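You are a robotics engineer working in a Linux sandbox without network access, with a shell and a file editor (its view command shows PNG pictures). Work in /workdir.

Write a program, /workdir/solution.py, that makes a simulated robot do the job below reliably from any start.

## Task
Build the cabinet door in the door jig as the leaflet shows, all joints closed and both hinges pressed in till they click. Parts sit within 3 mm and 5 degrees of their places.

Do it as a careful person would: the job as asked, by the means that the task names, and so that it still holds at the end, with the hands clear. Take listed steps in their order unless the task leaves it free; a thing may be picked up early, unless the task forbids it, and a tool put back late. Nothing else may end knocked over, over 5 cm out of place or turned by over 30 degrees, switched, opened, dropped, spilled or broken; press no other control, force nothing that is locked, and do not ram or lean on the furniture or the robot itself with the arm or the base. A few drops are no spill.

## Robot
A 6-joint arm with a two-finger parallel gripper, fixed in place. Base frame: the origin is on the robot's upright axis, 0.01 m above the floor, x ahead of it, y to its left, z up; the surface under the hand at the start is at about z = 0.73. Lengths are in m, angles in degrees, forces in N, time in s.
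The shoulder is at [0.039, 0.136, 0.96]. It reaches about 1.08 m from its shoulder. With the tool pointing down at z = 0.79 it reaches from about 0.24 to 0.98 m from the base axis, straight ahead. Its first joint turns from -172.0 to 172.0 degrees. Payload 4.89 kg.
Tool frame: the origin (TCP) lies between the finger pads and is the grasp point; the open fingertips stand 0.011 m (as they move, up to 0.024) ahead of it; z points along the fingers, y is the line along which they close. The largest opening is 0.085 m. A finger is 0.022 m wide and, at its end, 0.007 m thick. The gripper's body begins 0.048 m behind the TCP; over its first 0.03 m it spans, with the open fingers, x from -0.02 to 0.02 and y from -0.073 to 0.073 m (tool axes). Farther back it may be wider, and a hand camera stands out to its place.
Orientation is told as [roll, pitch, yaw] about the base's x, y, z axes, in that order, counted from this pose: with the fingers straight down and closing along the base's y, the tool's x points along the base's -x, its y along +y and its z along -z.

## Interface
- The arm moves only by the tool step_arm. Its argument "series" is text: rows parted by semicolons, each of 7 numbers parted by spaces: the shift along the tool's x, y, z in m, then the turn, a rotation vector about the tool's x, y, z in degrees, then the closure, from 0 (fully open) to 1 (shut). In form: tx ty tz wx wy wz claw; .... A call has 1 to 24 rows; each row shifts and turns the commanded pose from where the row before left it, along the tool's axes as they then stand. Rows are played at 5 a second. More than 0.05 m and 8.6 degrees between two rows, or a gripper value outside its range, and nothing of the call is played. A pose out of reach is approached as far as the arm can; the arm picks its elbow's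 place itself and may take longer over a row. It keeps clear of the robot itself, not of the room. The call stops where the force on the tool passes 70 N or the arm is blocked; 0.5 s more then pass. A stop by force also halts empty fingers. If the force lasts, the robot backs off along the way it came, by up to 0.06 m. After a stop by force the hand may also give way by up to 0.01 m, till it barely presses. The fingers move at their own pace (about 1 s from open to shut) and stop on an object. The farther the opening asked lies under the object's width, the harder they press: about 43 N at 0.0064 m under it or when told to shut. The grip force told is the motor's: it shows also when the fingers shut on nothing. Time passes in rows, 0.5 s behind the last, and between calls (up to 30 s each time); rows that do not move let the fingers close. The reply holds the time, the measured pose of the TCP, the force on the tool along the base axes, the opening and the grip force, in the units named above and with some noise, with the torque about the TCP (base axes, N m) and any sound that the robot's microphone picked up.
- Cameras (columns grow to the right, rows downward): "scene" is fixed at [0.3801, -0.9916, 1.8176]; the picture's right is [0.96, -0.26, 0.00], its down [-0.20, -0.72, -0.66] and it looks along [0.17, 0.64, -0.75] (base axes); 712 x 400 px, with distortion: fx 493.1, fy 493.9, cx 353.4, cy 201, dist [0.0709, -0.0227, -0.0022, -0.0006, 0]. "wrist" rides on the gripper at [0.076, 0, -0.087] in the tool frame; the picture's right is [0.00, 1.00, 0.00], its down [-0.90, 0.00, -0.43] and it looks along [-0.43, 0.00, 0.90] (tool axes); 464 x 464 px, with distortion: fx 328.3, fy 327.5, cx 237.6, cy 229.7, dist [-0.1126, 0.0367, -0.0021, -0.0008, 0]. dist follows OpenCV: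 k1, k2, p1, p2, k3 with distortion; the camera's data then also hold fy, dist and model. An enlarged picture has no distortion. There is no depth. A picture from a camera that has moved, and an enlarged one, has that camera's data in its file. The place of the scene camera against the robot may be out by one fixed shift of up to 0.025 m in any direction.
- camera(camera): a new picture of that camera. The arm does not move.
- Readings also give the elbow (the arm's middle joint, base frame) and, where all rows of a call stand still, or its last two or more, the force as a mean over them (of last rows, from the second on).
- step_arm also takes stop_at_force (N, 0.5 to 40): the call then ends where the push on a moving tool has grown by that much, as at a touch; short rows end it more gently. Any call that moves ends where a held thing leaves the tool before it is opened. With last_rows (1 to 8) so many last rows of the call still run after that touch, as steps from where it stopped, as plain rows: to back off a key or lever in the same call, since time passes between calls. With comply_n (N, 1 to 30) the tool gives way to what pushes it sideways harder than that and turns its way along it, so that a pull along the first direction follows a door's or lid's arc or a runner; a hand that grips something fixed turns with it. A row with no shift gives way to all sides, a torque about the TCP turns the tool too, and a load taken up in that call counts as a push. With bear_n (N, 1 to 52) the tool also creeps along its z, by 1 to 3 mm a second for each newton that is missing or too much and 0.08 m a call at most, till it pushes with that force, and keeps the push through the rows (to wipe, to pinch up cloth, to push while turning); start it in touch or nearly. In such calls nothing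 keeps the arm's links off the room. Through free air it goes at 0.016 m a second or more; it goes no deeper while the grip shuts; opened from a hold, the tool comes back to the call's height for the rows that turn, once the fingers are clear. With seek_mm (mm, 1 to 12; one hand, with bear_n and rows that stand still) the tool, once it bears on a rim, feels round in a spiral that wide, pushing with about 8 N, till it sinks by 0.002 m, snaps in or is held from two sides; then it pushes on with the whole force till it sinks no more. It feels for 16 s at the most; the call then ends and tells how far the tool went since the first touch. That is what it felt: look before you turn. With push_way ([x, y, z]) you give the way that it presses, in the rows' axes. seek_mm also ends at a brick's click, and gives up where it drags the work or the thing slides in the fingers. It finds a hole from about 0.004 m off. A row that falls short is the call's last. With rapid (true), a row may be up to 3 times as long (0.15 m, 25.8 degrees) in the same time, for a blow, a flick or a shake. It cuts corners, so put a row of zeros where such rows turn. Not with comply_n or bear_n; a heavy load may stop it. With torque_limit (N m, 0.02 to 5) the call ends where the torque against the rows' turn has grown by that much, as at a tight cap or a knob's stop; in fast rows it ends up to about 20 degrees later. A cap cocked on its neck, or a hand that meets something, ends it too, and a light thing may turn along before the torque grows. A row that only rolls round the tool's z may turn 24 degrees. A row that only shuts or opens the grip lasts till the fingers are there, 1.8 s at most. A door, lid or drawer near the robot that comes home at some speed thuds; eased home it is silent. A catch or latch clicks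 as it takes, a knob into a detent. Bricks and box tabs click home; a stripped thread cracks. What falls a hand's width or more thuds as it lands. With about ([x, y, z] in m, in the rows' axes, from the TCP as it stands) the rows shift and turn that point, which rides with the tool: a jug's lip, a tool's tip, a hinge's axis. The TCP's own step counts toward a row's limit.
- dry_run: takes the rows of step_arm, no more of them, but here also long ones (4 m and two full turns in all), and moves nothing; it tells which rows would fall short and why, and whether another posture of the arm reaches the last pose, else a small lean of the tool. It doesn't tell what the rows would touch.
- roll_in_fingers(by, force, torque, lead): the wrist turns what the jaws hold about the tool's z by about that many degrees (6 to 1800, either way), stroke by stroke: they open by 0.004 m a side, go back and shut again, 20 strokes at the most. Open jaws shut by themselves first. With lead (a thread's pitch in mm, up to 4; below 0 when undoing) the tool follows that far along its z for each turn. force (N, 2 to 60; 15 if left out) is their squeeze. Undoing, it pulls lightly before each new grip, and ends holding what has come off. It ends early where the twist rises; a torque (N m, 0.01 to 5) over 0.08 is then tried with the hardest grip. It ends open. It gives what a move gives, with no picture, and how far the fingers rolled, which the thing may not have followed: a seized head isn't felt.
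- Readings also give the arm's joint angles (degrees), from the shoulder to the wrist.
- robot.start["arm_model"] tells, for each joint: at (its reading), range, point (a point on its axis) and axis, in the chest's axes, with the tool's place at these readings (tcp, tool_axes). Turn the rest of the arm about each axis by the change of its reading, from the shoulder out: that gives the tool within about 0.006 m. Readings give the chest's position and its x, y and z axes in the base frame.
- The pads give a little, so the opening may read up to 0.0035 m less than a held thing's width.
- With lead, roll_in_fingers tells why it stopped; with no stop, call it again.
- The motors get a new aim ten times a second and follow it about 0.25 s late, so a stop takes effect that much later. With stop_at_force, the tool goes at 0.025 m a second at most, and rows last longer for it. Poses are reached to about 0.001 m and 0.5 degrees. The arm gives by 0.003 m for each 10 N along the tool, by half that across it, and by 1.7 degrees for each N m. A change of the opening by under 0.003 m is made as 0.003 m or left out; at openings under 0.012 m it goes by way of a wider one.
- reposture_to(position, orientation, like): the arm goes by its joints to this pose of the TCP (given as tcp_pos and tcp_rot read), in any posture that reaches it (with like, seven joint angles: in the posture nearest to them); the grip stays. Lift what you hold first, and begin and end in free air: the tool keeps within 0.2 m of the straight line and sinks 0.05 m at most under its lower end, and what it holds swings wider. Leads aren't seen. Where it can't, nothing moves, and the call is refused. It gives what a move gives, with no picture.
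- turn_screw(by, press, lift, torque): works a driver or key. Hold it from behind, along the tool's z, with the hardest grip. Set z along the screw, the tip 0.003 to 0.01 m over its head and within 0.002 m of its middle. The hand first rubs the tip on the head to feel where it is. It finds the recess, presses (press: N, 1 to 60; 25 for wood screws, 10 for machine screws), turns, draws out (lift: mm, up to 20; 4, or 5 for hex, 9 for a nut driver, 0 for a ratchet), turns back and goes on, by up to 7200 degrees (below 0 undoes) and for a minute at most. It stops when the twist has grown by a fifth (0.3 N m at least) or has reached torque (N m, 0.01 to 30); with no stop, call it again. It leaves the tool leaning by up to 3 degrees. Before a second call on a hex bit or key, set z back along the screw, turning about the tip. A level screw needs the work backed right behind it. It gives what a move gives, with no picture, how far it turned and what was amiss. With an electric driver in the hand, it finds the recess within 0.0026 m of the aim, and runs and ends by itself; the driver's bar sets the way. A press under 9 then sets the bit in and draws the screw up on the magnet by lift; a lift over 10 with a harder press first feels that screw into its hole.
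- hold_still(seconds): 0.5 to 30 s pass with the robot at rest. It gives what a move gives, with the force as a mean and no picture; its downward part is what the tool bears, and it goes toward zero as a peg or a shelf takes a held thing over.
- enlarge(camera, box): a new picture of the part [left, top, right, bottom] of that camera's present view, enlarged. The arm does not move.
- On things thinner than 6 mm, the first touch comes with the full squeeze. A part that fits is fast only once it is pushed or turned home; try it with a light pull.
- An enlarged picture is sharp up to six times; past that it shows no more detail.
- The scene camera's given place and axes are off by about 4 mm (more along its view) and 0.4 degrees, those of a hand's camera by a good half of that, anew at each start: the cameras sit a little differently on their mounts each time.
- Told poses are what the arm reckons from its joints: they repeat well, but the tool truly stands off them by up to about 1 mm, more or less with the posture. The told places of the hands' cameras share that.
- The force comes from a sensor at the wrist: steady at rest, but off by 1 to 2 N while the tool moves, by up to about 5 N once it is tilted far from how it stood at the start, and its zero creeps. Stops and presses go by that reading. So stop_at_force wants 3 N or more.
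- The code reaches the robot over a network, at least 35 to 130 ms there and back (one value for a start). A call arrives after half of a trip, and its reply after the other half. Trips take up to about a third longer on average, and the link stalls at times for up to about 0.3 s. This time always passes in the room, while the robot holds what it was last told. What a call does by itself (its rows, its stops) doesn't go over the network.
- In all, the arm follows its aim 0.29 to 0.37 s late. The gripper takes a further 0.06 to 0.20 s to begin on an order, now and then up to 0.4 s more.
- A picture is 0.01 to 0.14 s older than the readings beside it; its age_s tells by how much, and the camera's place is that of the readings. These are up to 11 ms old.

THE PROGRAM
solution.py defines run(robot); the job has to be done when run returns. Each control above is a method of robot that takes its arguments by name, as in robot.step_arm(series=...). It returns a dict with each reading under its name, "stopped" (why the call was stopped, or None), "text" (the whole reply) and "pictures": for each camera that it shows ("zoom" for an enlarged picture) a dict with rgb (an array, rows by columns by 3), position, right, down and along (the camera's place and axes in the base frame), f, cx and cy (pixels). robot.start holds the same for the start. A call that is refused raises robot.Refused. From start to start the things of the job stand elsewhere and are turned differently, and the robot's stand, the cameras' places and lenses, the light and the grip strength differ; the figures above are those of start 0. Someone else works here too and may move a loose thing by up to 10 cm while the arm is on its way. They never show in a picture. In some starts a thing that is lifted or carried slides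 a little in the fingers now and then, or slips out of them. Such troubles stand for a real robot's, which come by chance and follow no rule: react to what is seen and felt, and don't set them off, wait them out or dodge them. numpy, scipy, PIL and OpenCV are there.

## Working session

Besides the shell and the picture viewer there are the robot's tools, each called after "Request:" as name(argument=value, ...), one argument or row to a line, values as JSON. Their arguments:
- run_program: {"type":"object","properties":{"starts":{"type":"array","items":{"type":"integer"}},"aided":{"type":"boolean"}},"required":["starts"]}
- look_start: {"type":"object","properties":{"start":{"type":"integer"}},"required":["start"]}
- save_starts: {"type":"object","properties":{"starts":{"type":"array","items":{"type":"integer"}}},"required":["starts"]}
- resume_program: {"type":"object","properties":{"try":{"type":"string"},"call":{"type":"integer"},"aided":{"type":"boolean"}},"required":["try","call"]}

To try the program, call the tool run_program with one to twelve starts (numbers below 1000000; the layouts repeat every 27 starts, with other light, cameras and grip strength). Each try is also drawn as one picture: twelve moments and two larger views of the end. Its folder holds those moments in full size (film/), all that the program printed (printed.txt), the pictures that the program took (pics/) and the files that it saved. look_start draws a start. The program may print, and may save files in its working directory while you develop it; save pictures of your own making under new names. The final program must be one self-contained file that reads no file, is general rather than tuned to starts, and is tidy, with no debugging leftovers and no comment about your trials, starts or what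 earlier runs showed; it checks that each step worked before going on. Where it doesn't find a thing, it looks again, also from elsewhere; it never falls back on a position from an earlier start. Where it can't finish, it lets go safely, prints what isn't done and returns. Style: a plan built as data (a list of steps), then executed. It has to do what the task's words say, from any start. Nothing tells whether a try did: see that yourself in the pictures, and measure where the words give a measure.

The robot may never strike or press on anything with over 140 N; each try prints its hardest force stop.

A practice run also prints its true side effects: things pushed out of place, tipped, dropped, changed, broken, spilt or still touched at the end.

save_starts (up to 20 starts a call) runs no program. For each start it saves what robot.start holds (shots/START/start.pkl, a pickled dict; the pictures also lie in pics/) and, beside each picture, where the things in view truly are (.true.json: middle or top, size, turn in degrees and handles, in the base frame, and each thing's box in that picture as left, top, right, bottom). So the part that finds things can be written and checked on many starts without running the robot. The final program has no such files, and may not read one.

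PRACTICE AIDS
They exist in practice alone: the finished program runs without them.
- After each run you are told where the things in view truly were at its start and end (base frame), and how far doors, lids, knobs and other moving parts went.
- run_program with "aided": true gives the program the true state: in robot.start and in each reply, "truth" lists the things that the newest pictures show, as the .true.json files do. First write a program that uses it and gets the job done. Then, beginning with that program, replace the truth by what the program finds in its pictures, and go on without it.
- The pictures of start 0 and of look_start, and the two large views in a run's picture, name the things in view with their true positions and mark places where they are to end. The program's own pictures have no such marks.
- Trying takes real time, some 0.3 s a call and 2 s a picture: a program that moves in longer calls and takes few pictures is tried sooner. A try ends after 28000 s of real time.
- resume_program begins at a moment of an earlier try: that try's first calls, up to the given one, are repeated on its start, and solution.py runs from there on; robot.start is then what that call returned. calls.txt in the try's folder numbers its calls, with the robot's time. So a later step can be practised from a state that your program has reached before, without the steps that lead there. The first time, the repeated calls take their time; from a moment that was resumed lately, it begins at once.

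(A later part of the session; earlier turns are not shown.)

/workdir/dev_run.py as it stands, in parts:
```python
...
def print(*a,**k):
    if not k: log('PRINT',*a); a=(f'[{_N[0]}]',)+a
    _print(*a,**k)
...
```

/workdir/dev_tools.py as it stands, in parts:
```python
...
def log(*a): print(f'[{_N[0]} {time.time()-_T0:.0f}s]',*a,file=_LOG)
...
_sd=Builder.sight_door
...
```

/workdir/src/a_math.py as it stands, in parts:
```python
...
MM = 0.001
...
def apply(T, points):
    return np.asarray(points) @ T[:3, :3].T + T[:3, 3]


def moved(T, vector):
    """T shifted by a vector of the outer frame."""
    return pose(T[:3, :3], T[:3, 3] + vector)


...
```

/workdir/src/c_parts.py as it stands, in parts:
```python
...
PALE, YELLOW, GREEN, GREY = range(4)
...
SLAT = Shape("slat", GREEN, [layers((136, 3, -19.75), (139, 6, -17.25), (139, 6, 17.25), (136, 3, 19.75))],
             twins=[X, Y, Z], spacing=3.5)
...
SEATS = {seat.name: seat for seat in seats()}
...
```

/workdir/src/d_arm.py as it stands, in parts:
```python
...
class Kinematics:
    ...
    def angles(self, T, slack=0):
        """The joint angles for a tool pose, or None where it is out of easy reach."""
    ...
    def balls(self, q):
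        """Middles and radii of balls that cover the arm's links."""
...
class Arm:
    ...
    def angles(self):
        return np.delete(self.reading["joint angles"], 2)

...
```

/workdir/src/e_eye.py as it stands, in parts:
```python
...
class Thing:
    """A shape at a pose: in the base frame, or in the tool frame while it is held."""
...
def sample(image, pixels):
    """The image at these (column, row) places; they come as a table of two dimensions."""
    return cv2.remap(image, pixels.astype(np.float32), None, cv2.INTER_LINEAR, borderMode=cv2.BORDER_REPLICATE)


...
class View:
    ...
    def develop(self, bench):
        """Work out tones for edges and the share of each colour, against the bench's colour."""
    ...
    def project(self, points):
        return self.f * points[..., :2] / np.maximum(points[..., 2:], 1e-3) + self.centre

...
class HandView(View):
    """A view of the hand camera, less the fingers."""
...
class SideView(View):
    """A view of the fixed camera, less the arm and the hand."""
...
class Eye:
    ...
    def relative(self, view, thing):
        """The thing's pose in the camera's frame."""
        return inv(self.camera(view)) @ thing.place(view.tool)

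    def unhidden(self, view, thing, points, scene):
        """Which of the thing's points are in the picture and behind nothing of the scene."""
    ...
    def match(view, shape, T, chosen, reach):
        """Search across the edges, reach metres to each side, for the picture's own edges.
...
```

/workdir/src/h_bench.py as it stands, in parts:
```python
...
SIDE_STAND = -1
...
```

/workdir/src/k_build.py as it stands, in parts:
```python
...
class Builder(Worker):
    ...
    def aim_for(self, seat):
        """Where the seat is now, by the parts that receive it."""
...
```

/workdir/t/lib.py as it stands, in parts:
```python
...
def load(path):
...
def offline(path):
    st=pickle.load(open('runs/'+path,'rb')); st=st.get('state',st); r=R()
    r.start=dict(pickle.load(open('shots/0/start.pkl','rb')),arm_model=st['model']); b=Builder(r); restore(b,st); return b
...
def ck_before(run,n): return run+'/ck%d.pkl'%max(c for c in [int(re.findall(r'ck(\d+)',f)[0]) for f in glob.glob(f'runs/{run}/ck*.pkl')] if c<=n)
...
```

```bash
cd /workdir && cat dev_tools.py dev_run.py dev_drop.py ed.py lg.sh pc.py t/lib.py; cat resume.txt
```

```text
# ---- development only
import pickle, time, traceback
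from PIL import Image, ImageDraw
_T0=time.time(); _LOG=open('log.txt','w',buffering=1); _TRUTH={}; _VIEWS=[]; _N=[0]; _NOW=[]
def log(*a): print(f'[{_N[0]} {time.time()-_T0:.0f}s]',*a,file=_LOG)
def fmt(T):
    e=Rotation.from_matrix(T[:3,:3]).as_rotvec(degrees=True); return f'{np.round(T[:3,3]*1e3,1).tolist()} {np.round(e,2).tolist()}'
class Spy:
    def __init__(s,r): s._r=r; s.start=r.start; s.Refused=r.Refused
    def __getattr__(s,n):
        f=getattr(s._r,n)
        def g(**k):
            _N[0]+=1; r=f(**k)
            for t in r.get('truth') or []: _TRUTH[(t['name'],tuple(np.round(t['centre'],2)))]=t
            extra=[l for l in r['text'].split('\n') if not l.startswith(('time','tcp_','ft_','wrist_t','finger_gap','grip_f','joint','elbow','chest','mean','force')) and 'times; it has' not in l]
            if extra: log('   !',' | '.join(e[:150] for e in extra),r.get('ft_force'),r.get('finger_gap'))
            if r.get('truth'): _NOW[:]=r['truth']
            return r
        return g
def draw(eye,v,things,k=2):
    im=Image.fromarray(v.rgb).resize((v.rgb.shape[1]*k,v.rgb.shape[0]*k),Image.BICUBIC); dr=ImageDraw.Draw(im)
    for t in things:
        c,_=eye.visible_edges(v,t,things)
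        for u in (v.project(apply(eye.relative(v,t),t.shape.points[c]))+.5)*k: dr.rectangle([u[0]-1,u[1]-1,u[0],u[1]],fill=(255,0,0) if t.held else (0,255,255))
    return im
def versus(b):
    for t in b.things:
        n={'slat':'door slat','leaflet':'door leaflet'}.get(t.shape.name,t.shape.name)
        c=[x for x in _TRUTH.values() if x['name']==n]
        if c:
            x=min(c,key=lambda x:np.linalg.norm(t.middle-x['centre'])); log('  vs',n,((t.middle-x['centre'])*1e3).round(1),x['tilt'])
_snap=Bench.snap
def snap(s,*a,**k):
    vs=_snap(s,*a,**k)
    for i,v in enumerate(vs): v.call=_N[0]-len(vs)+1+i; _VIEWS.append(dict(call=v.call,rgb=v.rgb,f=v.f,centre=v.centre,told=v.told,stand=v.stand,gap=s.arm.gap))
    return vs
Bench.snap=snap
_side=Bench.side_view
def side(s,p):
    v=_side(s,p); v.call=_N[0]; _VIEWS.append(dict(call=v.call,rgb=v.rgb,f=v.f,centre=v.centre,told=v.told,stand=v.stand,gap=s.arm.gap,tool=v.tool,balls=s.arm.kinematics.balls(s.arm.angles))); return v
Bench.side_view=side
def state(b): return dict(extra={k:getattr(b,k,None) for k in ('rack_drawn','taken_from','last_seen','side_camera','side_tint','in_hand','last_support')},n=_N[0],target=getattr(b,'target',None) and (b.target.name,[t is b.target for t in [SEATS[b.target.name],*DETOURS.get(b.target.shape,())]].index(True)),things=[(t.shape.name,t.pose,t.held,t.seat and t.seat.name) for t in b.things],grip=getattr(b,'grip',None) and tuple(b.grip),level=b.level,tint=b.tint,area=b.area,mount=b.eye.mount,aim=b.arm.aim,opening=b.arm.opening,pictures={n:dict(p,rgb=np.zeros(p['rgb'].shape[:2]+(0,))) for n,p in b.robot.start['pictures'].items()},model=b.robot.start['arm_model'])

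SHAPES={s.name:s for s in (JIG,PLAIN_STILE,HINGE_STILE,END_RAIL,CENTER_RAIL,SLAT,HINGE,RAIL_BLOCK,SLAT_BLOCK,LEAFLET)}
def restore(b,st):
    b.things=[]
    for n,p,h,s in st['things']:
        t=Thing(SHAPES[n],p); t.held=h; t.seat=SEATS.get(s); b.things.append(t)
    b.level,b.tint,b.area,b.eye.mount=st['level'],st['tint'],st['area'],st['mount']; b.jig,=b.all(JIG)
    b.jig.seat=SEATS['jig']; b.arm.aim=st['aim']; b.arm.opening=st['opening']
    b.target=st.get('target') and [SEATS[st['target'][0]],*DETOURS.get(SEATS[st['target'][0]].shape,())][st['target'][1]]; b.grip=st.get('grip') and Grip(*st['grip']); b.__dict__.update({k:v for k,v in st.get('extra',{}).items() if v is not None})
def keep_views(): pickle.dump(_VIEWS,open('views.pkl','wb'))
def check(b,tag=''): pickle.dump(state(b),open(f'ck{_N[0]}.pkl','wb')); log('checkpoint',_N[0],tag)
def resumed(robot,path):
    st=pickle.load(open('/workdir/runs/'+path,'rb')); st=st.get('state',st)
    spy=Spy(robot); spy.start=dict(robot.start,arm_model=st['model'],pictures=st['pictures'])
    b=Builder(spy); restore(b,st); _N[0]=st.get('n',0); return b
_fit=Eye.fit
def save_views(b,views,things=()):
    for v in views: draw(b.eye,v,list({*b.things,*things})).save(f'v{v.call:04d}.jpg',quality=85)
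def door(b,t): return fmt(inv(b.jig.pose)@t.place(b.arm.at))
def dforce(b): return (b.arm.force@b.jig.pose[:3,:3]).round(1).tolist()
def truth(b,*names):
    for t in _NOW:
        p=apply(inv(b.jig.pose),t['centre'])*1e3
        if (not names or t['name'] in names) and abs(p[1])<60 and abs(p[0])<220: log('   true',t['name'],p.round(1).tolist(),t['yaw'],t['tilt'])
_sh=Builder.sight_held
def verr(t,tool=None):
    n={'slat':'door slat'}.get(t.shape.name,t.shape.name); c=[x for x in _NOW if x['name']==n]; m=apply(t.place(tool),t.shape.middle)
    return c and ((m-min(c,key=lambda x:np.linalg.norm(m-x['centre']))['centre'])*1e3).round(1).tolist()
def sh(s,views):
    t=s.held; p=t.pose; a=s.in_hand
    if s.last_support==1: pickle.dump(dict(state=state(s),views=_VIEWS[-len(views):],truth=list(_NOW)),open(f'held{_N[0]}.pkl','wb'))
    t0=time.process_time(); _sh(s,views); save_views(s,views)
    log('   held',t.shape.name,fmt(inv(p)@t.pose),'%.2f/%.2f'%(s.eye.support(t,views[:-1],s.things),s.eye.support(t,views[-1:],s.things)),'err',verr(t,s.arm.at),'SLID '+fmt(s.in_hand@inv(a)) if apart(a,s.in_hand)[0]>1e-5 else '','cpu %.0f'%(time.process_time()-t0))
Builder.sight_held=sh
_sd=Builder.sight_door
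def sd(s,views):
    c=views[-1].told; r=_sd(s,views); J=s.jig.pose@shift(z=.1)
    log('   door',fmt(inv(J)@r@J),'side',(apply(inv(views[-1].told)@r,J[:3,3])-apply(inv(c),J[:3,3])).round(4)*1e3,[((inv(s.jig.pose)@t.pose)[:3,3]*1e3-t.seat.pose[:3,3]*1e3).round(1).tolist() for t in s.things if t.seat and t.shape not in (JIG,SLAT,HINGE)]); return r
Builder.sight_door=sd
import os
def _wrap(cls,name,show):
    f=getattr(cls,name)
    def g(s,*a,**k):
        t0=time.process_time(); r=f(s,*a,**k); log(' ',name,show(s,r,*a),'cpu %.0f'%(time.process_time()-t0)); return r
    setattr(cls,name,g)
_wrap(Builder,'next_move',lambda s,r,seat:f'{r[0].shape.name} seat={r[2] and (r[2] is seat or fmt(r[2].pose))} cost {r[1].cost:.1f} grip {fmt(r[1].grip.tool)} open {r[1].opening*1e3:.0f}')
_wrap(Builder,'refresh',lambda s,r,t:f'{t.shape.name} {fmt(t.pose)} {verr(t)}')
_wrap(Builder,'take',lambda s,r,t,h:f'gap {s.arm.gap*1e3:.1f}/{h.grip.width*1e3:.1f}')
_wrap(Builder,'line_up',lambda s,r,seat,n:f'goal {fmt(inv(s.jig.pose@seat.pose)@r)} at {fmt(inv(s.jig.pose@seat.pose)@s.held.place(s.arm.at))}')
_wrap(Builder,'lower',lambda s,r,seat,n:f'{r} {door(s,s.held)} {dforce(s)}')
_wrap(Builder,'press',lambda s,r,seat,n:f'{r} {door(s,s.held)} {dforce(s)}')
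_wrap(Builder,'inspect',lambda s,r,t:f'{t.seat and t.seat.name} {r} {truth(s,{"slat":"door slat"}.get(t.shape.name,t.shape.name))}')
_wrap(Builder,'find_missing',lambda s,r,v:f'{r} {[(t.shape.name,verr(t)) for t in s.things[-1:]]}')
_wrap(Builder,'touch_down',lambda s,r,v:f'tip {(s.arm.at[2,3]-finger_reach(s.arm.gap)-s.level)*1e3:.1f} F {s.arm.force}')
_wrap(Builder,'put_down',lambda s,r,p:fmt(p))
_wrap(Builder,'survey',lambda s,r:f'{versus(s)} {fmt(s.eye.mount)} {s.level:.4f} {fmt(s.jig.pose)} side {fmt(inv(camera_pose(s.robot.start["pictures"]["scene"]))@s.side_camera)}')
_wrap(Arm,'feed',lambda s,r,*a:f'{r} {fmt(s.at)} F {s.force} T {s.torque}')
_print=print
def print(*a,**k):
    if not k: log('PRINT',*a); a=(f'[{_N[0]}]',)+a
    _print(*a,**k)
_carry=carry_out
def carry_out(b,step,tries):
    if step.action is Builder.__mro__[2].survey or step.title.startswith('find'):
        if b.things: return True
        step=step._replace(action=Builder.survey)
    elif step.arguments and b.seated(step.arguments[0]) and _RES: return True
    else: check(b,step.title)
    log('STEP',step.title,'t=%.0f'%b.arm.reading['time'])
    try: return _carry(b,step,tries)
    finally:
        if step.title.startswith('find'): pickle.dump(dict(views=_VIEWS,start=b.robot.start,truth=_TRUTH,state=state(b)),open('survey.pkl','wb'))
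        _VIEWS.clear()
_run=run; _RES=[]
def run(robot):
    global Builder
    if 'arm_model' in robot.start and robot.start['time']<0.01: b=Builder(Spy(robot))
    else: b=resumed(robot,open('/workdir/resume.txt').read().strip()); _RES.append(1)
    B=Builder; init=B.__init__
    B.__init__=lambda s,r:setattr(s,'__dict__',b.__dict__)
    try: _run(robot)
    except Exception: log(traceback.format_exc()); print('ERR',traceback.format_exc()[-300:])
    if b.jig: check(b,'end')
# injects drops at random points of carries
_DICE=np.random.default_rng(); _DROPS={}
_P={'plain stile':.7,'hinge stile':.7,'slat':.22,'end rail':.25,'center rail':.25,'cup hinge':.5}
_travel=Bench.travel; _play=Arm.play
def travel(s,goal):
    t=s.held
    if t and _DICE.random()<_P[t.shape.name]/(1+3*_DROPS.get(t.shape.name,0)*(t.shape is not SLAT))**2:
        def play(a,poses,**k):
            Arm.play=_play; n=int(_DICE.integers(1,max(2,min(len(poses)-2,16))))
            a.play(poses[:n]); a.opening=min(OPEN,a.gap+0.012); log('DROP',t.shape.name,door(s,t),'row',n,'of',len(poses)); a.play(poses[n:n+2],rest=1)
            if abs(a.at[2,2])<0.8: a.play([a.aim@shift(z=-0.03)])
            a.wait(2); a.set_opening(0); _DROPS[t.shape.name]=_DROPS.get(t.shape.name,0)+1; return False
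        Arm.play=play
    try: return _travel(s,goal)
    finally: Arm.play=_play
Bench.travel=travel
def sub(f,a,b,n=1):
    f='/workdir/'+(f if '.' in f else [x for x in __import__('glob').glob('src/*.py',root_dir='/workdir') if x.startswith('src/'+f)][0])
    s=open(f).read(); assert s.count(a)>=1 and (n==0 or s.count(a)==n),(f,s.count(a),a[:60]); open(f,'w').write(s.replace(a,b))
def span(f,a,z,b):
    "replace from a up to (not including) z"
    f='/workdir/'+(f if '.' in f else [x for x in __import__('glob').glob('src/*.py',root_dir='/workdir') if x.startswith('src/'+f)][0])
    s=open(f).read(); assert s.count(a)==1,(f,s.count(a),a[:60]); i=s.index(a); j=s.index(z,i+len(a)) if z else len(s); open(f,'w').write(s[:i]+b+s[j:])
#!/bin/bash
# lg.sh RUN from to [width]
grep -v "  vs \|changed by as much\|checkpoint" /workdir/runs/$1/log.txt | awk -F'[][ ]' -v a=$2 -v b=$3 '$2>=a && $2<=b' | sed 's/, /,/g; s/ cpu [01]$//; s/ [0-9]*s\]/]/; s/  */ /g' | cut -c1-${4:-170}
# pc.py RUN cols scale call call ... -> t/a.png montage of the pictures taken by these calls
import sys,glob,subprocess,re
run=sys.argv[1]
calls=[int(l.split()[0]) for l in open(f'runs/{run}/calls.txt') if 'enlarge' in l]
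pics=sorted(glob.glob(f'runs/{run}/pics/*_zoom.png'),key=lambda p:int(re.findall(r'(\d+)_zoom',p)[0]))
m=dict(zip(calls[len(calls)-len(pics):],pics)); want=[]
for a in sys.argv[4:]:
    r=[int(x) for x in a.split('-')]; want+=[c for c in range(r[0],r[-1]+1) if c in m]
print(want,len(calls),len(pics)); subprocess.run(['python3','mont.py','t/a.png',sys.argv[2],sys.argv[3]]+[m[c] for c in want])
import pickle,glob,sys,time,os
os.chdir('/workdir')
exec(compile(''.join(open(f).read() for f in sorted(glob.glob('src/*.py'))),'solution.py','exec'))
exec(open('dev_tools.py').read().replace("open('log.txt','w',buffering=1)","sys.stdout"))
np.set_printoptions(precision=3,suppress=True,linewidth=170)
class R: pass
def mkview(v,tint=None):
    T=v['told']; pic=dict(rgb=v['rgb'],f=v['f'],cx=v['centre'][0]+.5,cy=v['centre'][1]+.5,right=T[:3,0],down=T[:3,1],along=T[:3,2],position=T[:3,3])
    w=SideView(pic,v['stand'],v['gap'],T,v['tool'],v['balls']) if 'balls' in v else HandView(pic,v['stand'],v['gap']); w.call=v['call']
    if tint is not None: w.develop(tint)
    return w
def load(path):
    d=pickle.load(open(path,'rb')); r=R(); r.start=d['start']
    V=[mkview(v) for v in d['views']]
    b=Bench(r); b.tint=np.median(np.vstack([v.rgb[v.clear][::7] for v in V[4:8]]),0)
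    for v in V: v.develop(b.tint)
    _TRUTH.clear()
    _TRUTH.update(d['truth'] if 'truth' in d else {(t['name'],tuple(t['centre'])):t for v in d['views'] for t in v['truth']})
    _TRUTH.update({(t['name'],tuple(t['centre'])):t for t in d['start'].get('truth',[])})
    return b,V,d
def err(t):
    n={'slat':'door slat','leaflet':'door leaflet','row of slats':'slat block'}.get(t.shape.name,t.shape.name); c=[x for x in _TRUTH.values() if x['name']==n]
    return min([np.linalg.norm(t.middle-x['centre']) for x in c],default=0)*1e3
def sheet(ims,cols,out='t/a.png'):
    w,h=ims[0].size; S=Image.new('RGB',(w*cols,h*((len(ims)+cols-1)//cols)))
    for i,m in enumerate(ims): S.paste(m,(i%cols*w,i//cols*h))
    S.save(out)
import json
def picview(run,n,gap,tint,stand=0):
    calls=[int(l.split()[0]) for l in open(f'runs/{run}/calls.txt') if 'enlarge' in l]
    fs=sorted(glob.glob(f'runs/{run}/pics/*_zoom.png'),key=lambda f:int(os.path.basename(f).split('_')[0]))
    f=dict(zip(calls[::-1],fs[::-1]))[n]
    j=json.load(open(f[:-3]+'json')); j['rgb']=np.array(Image.open(f).convert('RGB'))
    v=HandView(j,stand,gap); v.develop(tint); v.call=n; return v
def offline(path):
    st=pickle.load(open('runs/'+path,'rb')); st=st.get('state',st); r=R()
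    r.start=dict(pickle.load(open('shots/0/start.pkl','rb')),arm_model=st['model']); b=Builder(r); restore(b,st); return b
Eye.fit=_fit

import re
def unfmt(s):
    a,b=re.findall(r'\[([^\]]*)\]',s)[:2]
    return pose(Rotation.from_rotvec(eval(b),degrees=True).as_matrix(),np.array(eval(a))/1e3)
def ck_before(run,n): return run+'/ck%d.pkl'%max(c for c in [int(re.findall(r'ck(\d+)',f)[0]) for f in glob.glob(f'runs/{run}/ck*.pkl')] if c<=n)
def looks_before(run,n,stands,tint,gap=0.0851):
    L=[(int(l.split()[0]),'enlarge' in l) for l in open(f'runs/{run}/calls.txt') if l[0].isdigit()]; L=[x for x in L if x[0]<=n]; out=[]; k=0; prev=False
    for c,e in L[::-1]:
        if e and not prev: k+=1
        if k>stands: break
        if e: out.append(picview(run,c,gap,tint,k))
        prev=e
    return out[::-1]
021_start9/ck80.pkl
```

```bash
cd /workdir && ls runs | tail -30; du -sh runs; df -h . | tail -1; head -5 runs/027_start12/calls.txt | cut -c1-200; grep -h "inspect\|anew\|not in its seat" runs/027_start1[2-6]/log.txt | cut -c1-120 | head -40; ls runs/027_start12/pics | head -5; cat runs/027_start12/pics/003_zoom.json
```

```text
014_start0
015_start0
016_start0
017_start0
018_start0
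019_start0
020_start0
021_start9
022_start9
023_start9
024_start0
024_start11
024_start4
024_start9
025_start1
025_start2
025_start3
025_start7
026_start10
026_start4
026_start5
026_start6
026_start7
026_start8
027_start12
027_start13
027_start14
027_start15
027_start16
027_start27
6.0G	runs
/dev/vda        252G  7.4G   74G  10% /
1 5.5 s step_arm
2 5.6 s enlarge
3 8.3 s step_arm
4 8.4 s enlarge
5 11.2 s step_arm
[99 281s]   inspect plain stile None None cpu 0
[135 338s]   inspect center rail None None cpu 0
[178 397s]   inspect left rail None None cpu 0
[217 454s]   inspect right rail None None cpu 0
[280 546s] PRINT fit the left slat 1: the left slat 1 has to be set in anew
[320 609s]   inspect left slat 1 None None cpu 1
[749 1210s]   inspect left slat 2 None None cpu 1
[189 438s] PRINT fit the plain stile: the plain stile is not in its seat
[236 503s] PRINT fit the plain stile: the plain stile is not in its seat
[283 566s]   inspect plain stile None None cpu 0
[141 353s] PRINT fit the plain stile: the plain stile is not in its seat
[196 430s] PRINT fit the plain stile: the plain stile is not in its seat
[273 537s] PRINT fit the plain stile: the plain stile is not in its seat
[348 657s] PRINT fit the plain stile: the plain stile is not in its seat
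[403 727s] PRINT fit the plain stile: the plain stile is not in its seat
[456 801s] PRINT fit the plain stile: the plain stile is not in its seat
[533 901s] PRINT fit the plain stile: the plain stile is not in its seat
[608 995s] PRINT fit the plain stile: the plain stile is not in its seat
[111 289s]   inspect plain stile None None cpu 0
[149 348s]   inspect center rail None None cpu 0
[188 409s]   inspect left rail None None cpu 0
[229 477s]   inspect right rail None None cpu 0
[270 545s]   inspect left slat 1 None None cpu 1
[372 690s] PRINT fit the left slat 2: the left slat 2 has to be set in anew
[451 821s] PRINT fit the left slat 2: the left slat 2 has to be set in anew
[702 1194s]   inspect left slat 2 None None cpu 1
[884 1732s]   inspect left slat 3 None None cpu 1
[934 2029s]   inspect left slat 4 None None cpu 1
[189 414s]   inspect plain stile None None cpu 0
[263 517s]   inspect center rail None None cpu 0
[303 571s]   inspect left rail None None cpu 0
[380 674s]   inspect right rail None None cpu 0
[442 755s] PRINT fit the left slat 1: the left slat 1 has to be set in anew
[506 849s]   inspect left slat 1 None None cpu 1
[780 1250s]   inspect left slat 2 None None cpu 1
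000_scene.json
000_scene.png
000_wrist.json
000_wrist.png
003_zoom.json
{"position": [0.574, 0.3399, 1.1671], "right": [0.0017, 1.0, -0.0001], "down": [0.9546, -0.0016, 0.2979], "along": [0.2979, -0.0006, -0.9546], "f": 300.2, "cx": 237.0, "cy": 227.8, "age_s": 0.117}
```

```bash
cd /workdir && cat >> t/lib.py <<'EOF'
def picfile(run,n):
    calls=[int(l.split()[0]) for l in open(f'runs/{run}/calls.txt') if 'enlarge' in l]
    fs=sorted(glob.glob(f'runs/{run}/pics/*_zoom.png'),key=lambda f:int(os.path.basename(f).split('_')[0]))
    f=dict(zip(calls[::-1],fs[::-1]))[n]
    j=json.load(open(f[:-3]+'json')); j['rgb']=np.array(Image.open(f).convert('RGB')); return j
def door_views_before(run,n,b,gap=0.0851):
    L=[(int(l.split()[0]),'enlarge' in l) for l in open(f'runs/{run}/calls.txt') if l[0].isdigit()]; L=[x for x in L if x[0]<=n]
    while not L[-1][1]: L.pop()
    cs=[]
    while L[-1][1]: cs.insert(0,L.pop()[0])
    V=[]
    for c in cs:
        j=picfile(run,c)
        if j['rgb'].shape[0]==j['rgb'].shape[1]: v=HandView(j,0,gap); v.develop(b.tint)
        else:
            tool=V[0].tool; q=b.arm.kinematics.angles(tool,20); v=SideView(j,SIDE_STAND,gap,b.side_camera,tool,b.arm.kinematics.balls(q)); v.develop(b.side_tint)
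        v.call=c; V.append(v)
    return V
def inspections(run):
    "(call, seat name, outcome) of the first inspection in each step"
    out=[]; step=None
    for l in open(f'runs/{run}/log.txt'):
        m=re.match(r'\[(\d+) \d+s\] +(.*)',l)
        if not m: continue
        n,t=int(m[1]),m[2]
        if t.startswith('STEP fit the'): step=re.match(r'STEP fit the (.*) t=',t)[1]
        elif step and (t.startswith('inspect') or 'set in anew' in t or 'is not in its seat' in t): out.append((n,step,t[-40:].strip()))
    return out
EOF
cat > t/i1.py <<'EOF'
exec(open('/workdir/t/lib.py').read())
def green_top(eye,place,views,scene):
    out=[]
    trial=Thing(SLAT,place)
    for kind in (HandView,SideView):
        bands=[]
        for y,zs in ((-3,(5,8,11,14,16.5)),(3,(23,25,27,30))):
            pts=np.array([(x,y,z) for x in range(-54,55,6) for z in zs])*MM; sh=[np.zeros(0)]
            for v in views:
                if isinstance(v,kind):
                    p=pts[eye.unhidden(v,trial,pts,scene)]
                    if len(p): sh.append(sample(v.colours,v.project(apply(eye.relative(v,trial),p))[None])[0,:,GREEN])
            sh=np.concatenate(sh); bands.append((np.mean(sh) if len(sh)>5 else np.nan))
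        out.append(bands)
    return np.array(out)
for run in sys.argv[1:]:
    seen=set()
    for n,name,what in inspections(run):
        if 'slat' not in name or name in seen: continue
        seen.add(name)
        b=offline(ck_before(run,n-1)); V=door_views_before(run,n,b)
        r=_sd(b,V); home=r@b.aim_for(SEATS[name])
        g=[green_top(b.eye,moved(home,up*MM*Z),V,b.things) for up in range(0,int(SEATS[name].stroke)+4,4)]
        d=[np.nanmean(x[:,0]-x[:,1]) for x in g]
        print(run,n,name,g[0].round(2).tolist(),'home %.2f else %.2f at %d'%(d[0],np.nanmax(d[2:]),8+4*np.nanargmax(d[2:])),'anew' in what)
        if 'anew' in what: break
EOF
python3 t/i1.py 026_start4 026_start6 026_start7 026_start8 026_start10 027_start12 027_start15 027_start16 025_start1 025_start3 2>&1 | grep -v Warn
```

```text
026_start4 309 left slat 1 [[1.0, 0.0], [0.78, 0.05]] home 0.86 else 0.73 at 8 False
026_start4 350 left slat 2 [[1.0, 0.0], [0.9, 0.04]] home 0.93 else 0.86 at 8 False
026_start4 389 left slat 3 [[1.0, 0.0], [0.92, 0.08]] home 0.92 else 0.95 at 8 False
026_start4 429 left slat 4 [[1.0, 0.03], [0.95, 0.02]] home 0.95 else 0.87 at 8 False
026_start4 494 right slat 1 [[1.0, 0.0], [0.6, 0.08]] home 0.76 else 0.80 at 8 False
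026_start4 535 right slat 2 [[1.0, 0.0], [0.78, 0.01]] home 0.89 else 0.78 at 8 False
026_start4 575 right slat 3 [[1.0, 0.0], [0.88, 0.0]] home 0.94 else 0.87 at 8 False
026_start4 615 right slat 4 [[1.0, 0.0], [0.93, 0.0]] home 0.96 else 0.91 at 8 False
026_start6 321 left slat 1 [[1.0, 0.0], [0.94, 0.0]] home 0.97 else 0.92 at 8 False
026_start6 360 left slat 2 [[1.0, 0.0], [0.93, 0.0]] home 0.97 else 0.87 at 8 False
026_start6 400 left slat 3 [[1.0, 0.0], [1.0, 0.0]] home 1.00 else 1.00 at 8 False
026_start6 462 left slat 4 [[1.0, 0.0], [1.0, 0.0]] home 1.00 else 0.96 at 8 False
026_start6 502 right slat 1 [[1.0, 0.0], [1.0, 0.0]] home 1.00 else 0.99 at 8 False
026_start6 540 right slat 2 [[1.0, 0.0], [1.0, 0.0]] home 1.00 else 0.91 at 8 False
026_start6 579 right slat 3 [[1.0, 0.0], [1.0, 0.0]] home 1.00 else 0.95 at 8 False
026_start6 617 right slat 4 [[1.0, 0.0], [1.0, 0.0]] home 1.00 else 0.97 at 8 False
026_start7 361 left slat 1 [[1.0, 0.0], [1.0, 0.0]] home 1.00 else 0.93 at 8 False
026_start7 399 left slat 2 [[1.0, 0.0], [1.0, 0.0]] home 1.00 else 0.93 at 8 False
026_start7 437 left slat 3 [[1.0, 0.17], [1.0, 0.0]] home 0.92 else 0.85 at 8 False
026_start7 473 left slat 4 [[1.0, 0.01], [1.0, 0.0]] home 1.00 else 0.97 at 8 False
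026_start7 533 right slat 1 [[1.0, 0.0], [1.0, 0.0]] home 1.00 else 0.94 at 8 False
026_start7 581 right slat 2 [[1.0, 0.0], [1.0, 0.0]] home 1.00 else 0.96 at 8 False
026_start7 620 right slat 3 [[1.0, 0.0], [1.0, 0.0]] home 1.00 else 0.97 at 8 False
026_start7 683 right slat 4 [[1.0, 0.01], [1.0, 0.0]] home 0.99 else 0.88 at 8 False
026_start8 292 left slat 1 [[1.0, 0.0], [0.99, 0.0]] home 1.00 else 0.94 at 8 False
026_start8 332 left slat 2 [[1.0, 0.0], [1.0, 0.0]] home 1.00 else 0.90 at 8 False
026_start8 393 left slat 3 [[1.0, 0.0], [1.0, 0.0]] home 1.00 else 1.00 at 8 True
026_start10 311 left slat 1 [[1.0, 0.0], [0.91, 0.0]] home 0.96 else 0.91 at 8 False
026_start10 350 left slat 2 [[1.0, 0.0], [0.97, 0.0]] home 0.98 else 0.95 at 8 False
026_start10 414 left slat 3 [[1.0, 0.0], [1.0, 0.0]] home 1.00 else 0.94 at 8 False
026_start10 454 left slat 4 [[1.0, 0.12], [1.0, 0.0]] home 0.94 else 0.87 at 8 False
026_start10 495 right slat 1 [[1.0, 0.0], [0.84, 0.0]] home 0.92 else 0.93 at 8 False
026_start10 535 right slat 2 [[1.0, 0.0], [0.81, 0.0]] home 0.91 else 0.88 at 8 False
026_start10 574 right slat 3 [[1.0, 0.0], [0.89, 0.0]] home 0.94 else 0.89 at 8 False
026_start10 613 right slat 4 [[1.0, 0.01], [1.0, 0.0]] home 0.99 else 0.88 at 8 False
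027_start12 280 left slat 1 [[1.0, 0.0], [1.0, 0.0]] home 1.00 else 0.94 at 8 True
027_start15 270 left slat 1 [[1.0, 0.0], [0.94, 0.0]] home 0.97 else 0.83 at 8 False
027_start15 372 left slat 2 [[1.0, 0.0], [1.0, 0.0]] home 1.00 else 0.96 at 8 True
027_start16 442 left slat 1 [[1.0, 0.0], [1.0, 0.0]] home 1.00 else 0.92 at 8 True
025_start1 321 left slat 1 [[1.0, 0.0], [0.65, 0.01]] home 0.82 else 0.76 at 8 False
025_start1 360 left slat 2 [[1.0, 0.0], [0.76, 0.01]] home 0.88 else 0.82 at 8 False
025_start1 400 left slat 3 [[1.0, 0.0], [0.9, 0.0]] home 0.95 else 0.87 at 8 False
025_start1 438 left slat 4 [[1.0, 0.04], [0.92, 0.0]] home 0.94 else 0.94 at 8 False
025_start1 477 right slat 1 [[1.0, 0.0], [0.85, 0.02]] home 0.92 else 0.76 at 8 False
025_start1 516 right slat 2 [[1.0, 0.0], [0.9, 0.0]] home 0.95 else 0.88 at 8 False
025_start1 554 right slat 3 [[1.0, 0.0], [0.92, 0.0]] home 0.96 else 0.94 at 8 False
025_start1 592 right slat 4 [[1.0, 0.0], [0.94, 0.0]] home 0.97 else 0.93 at 8 False
025_start3 284 left slat 1 [[1.0, 0.0], [1.0, 0.0]] home 1.00 else 0.99 at 8 False
025_start3 324 left slat 2 [[1.0, 0.0], [1.0, 0.0]] home 1.00 else 0.95 at 8 False
025_start3 386 left slat 3 [[1.0, 0.0], [1.0, 0.0]] home 1.00 else 0.99 at 8 False
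025_start3 427 left slat 4 [[1.0, 0.01], [1.0, 0.0]] home 0.99 else 0.84 at 8 False
025_start3 467 right slat 1 [[1.0, 0.0], [1.0, 0.0]] home 1.00 else 0.98 at 8 False
025_start3 506 right slat 2 [[1.0, 0.0], [1.0, 0.0]] home 1.00 else 1.00 at 8 False
025_start3 545 right slat 3 [[1.0, 0.0], [1.0, 0.0]] home 1.00 else 1.00 at 8 False
025_start3 583 right slat 4 [[1.0, 0.0], [1.0, 0.0]] home 1.00 else 0.95 at 8 False
```

```bash
cd /workdir && cat t/x3.py; cat t/x2.py; ls t/*.pkl
```

```text
exec(open('/workdir/t/lib.py').read())
def mk(a):
    st=pickle.load(open(f't/state{a}.pkl','rb')); r=R(); r.start=dict(pickle.load(open('shots/0/start.pkl','rb')),arm_model=st['model']); b=Builder(r); restore(b,st); return b
for a in range(12):
  o=[]
  for roll in (90,-90):
    b=mk(a); t,=b.all(PLAIN_STILE); 
    sgn=np.sign(t.pose[:3,1]@b.jig.pose[:3,1])
    t.pose=laid(PLAIN_STILE,t.pose@turn(X,roll*sgn),b.level)
    b.things=[x for x in b.things if x.shape not in (END_RAIL,CENTER_RAIL)]
    o.append([(h:=b.best_part(s)[1]) and round(h.cost,1) for s in [SEATS['plain stile']]+DETOURS[PLAIN_STILE]])
  h=b.best_hold(t)
  print(a,str(o).replace('np.float64',''),h and round(h.cost,1),(inv(b.jig.pose)@t.pose)[1,3].round(3),[round(box_gap(boxes_of(t),boxes_of(x))*1e3) for x in b.all(JIG,HINGE_STILE)],[sum(b.into(s,t)(g) is not None for g in grips_for(PLAIN_STILE) if g.width>.03) for s in DETOURS[PLAIN_STILE]])
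exec(open('/workdir/t/lib.py').read())
b=offline('026_start5/ck794.pkl'); t,=b.loose(HINGE); seat=SEATS['right hinge']
def chain(b,t,seat):
    o=[]
    for i in range(5):
        t0=time.time()
        try: p,h,s=b.next_move(seat)
        except Setback as e: o.append('FAIL %.0fs'%(time.time()-t0)); b.things.append(t); break
        o.append(f'{"seat" if s else int(np.argmax([(h.goal[2,:3]@T[2,:3]) for T in resting_poses(HINGE)]))} {h.cost:.1f} {time.time()-t0:.0f}s')
        if s: break
        p.pose=h.goal
    return o
for k in (2,3,1):
  for xy in ((.88,.31),(.68,-.1),(.97,-.1)):
    for yaw in (-134,-40,50,140):
        T=turn(Z,yaw)@resting_poses(HINGE)[k]; t.pose=shift(*(xy-apply(T,HINGE.middle)[:2]),b.level)@T; print(k,xy,yaw,chain(b,t,seat),flush=True)
t/state0.pkl
t/state1.pkl
t/state10.pkl
t/state11.pkl
t/state2.pkl
t/state3.pkl
t/state4.pkl
t/state5.pkl
t/state6.pkl
t/state7.pkl
t/state8.pkl
t/state9.pkl
```

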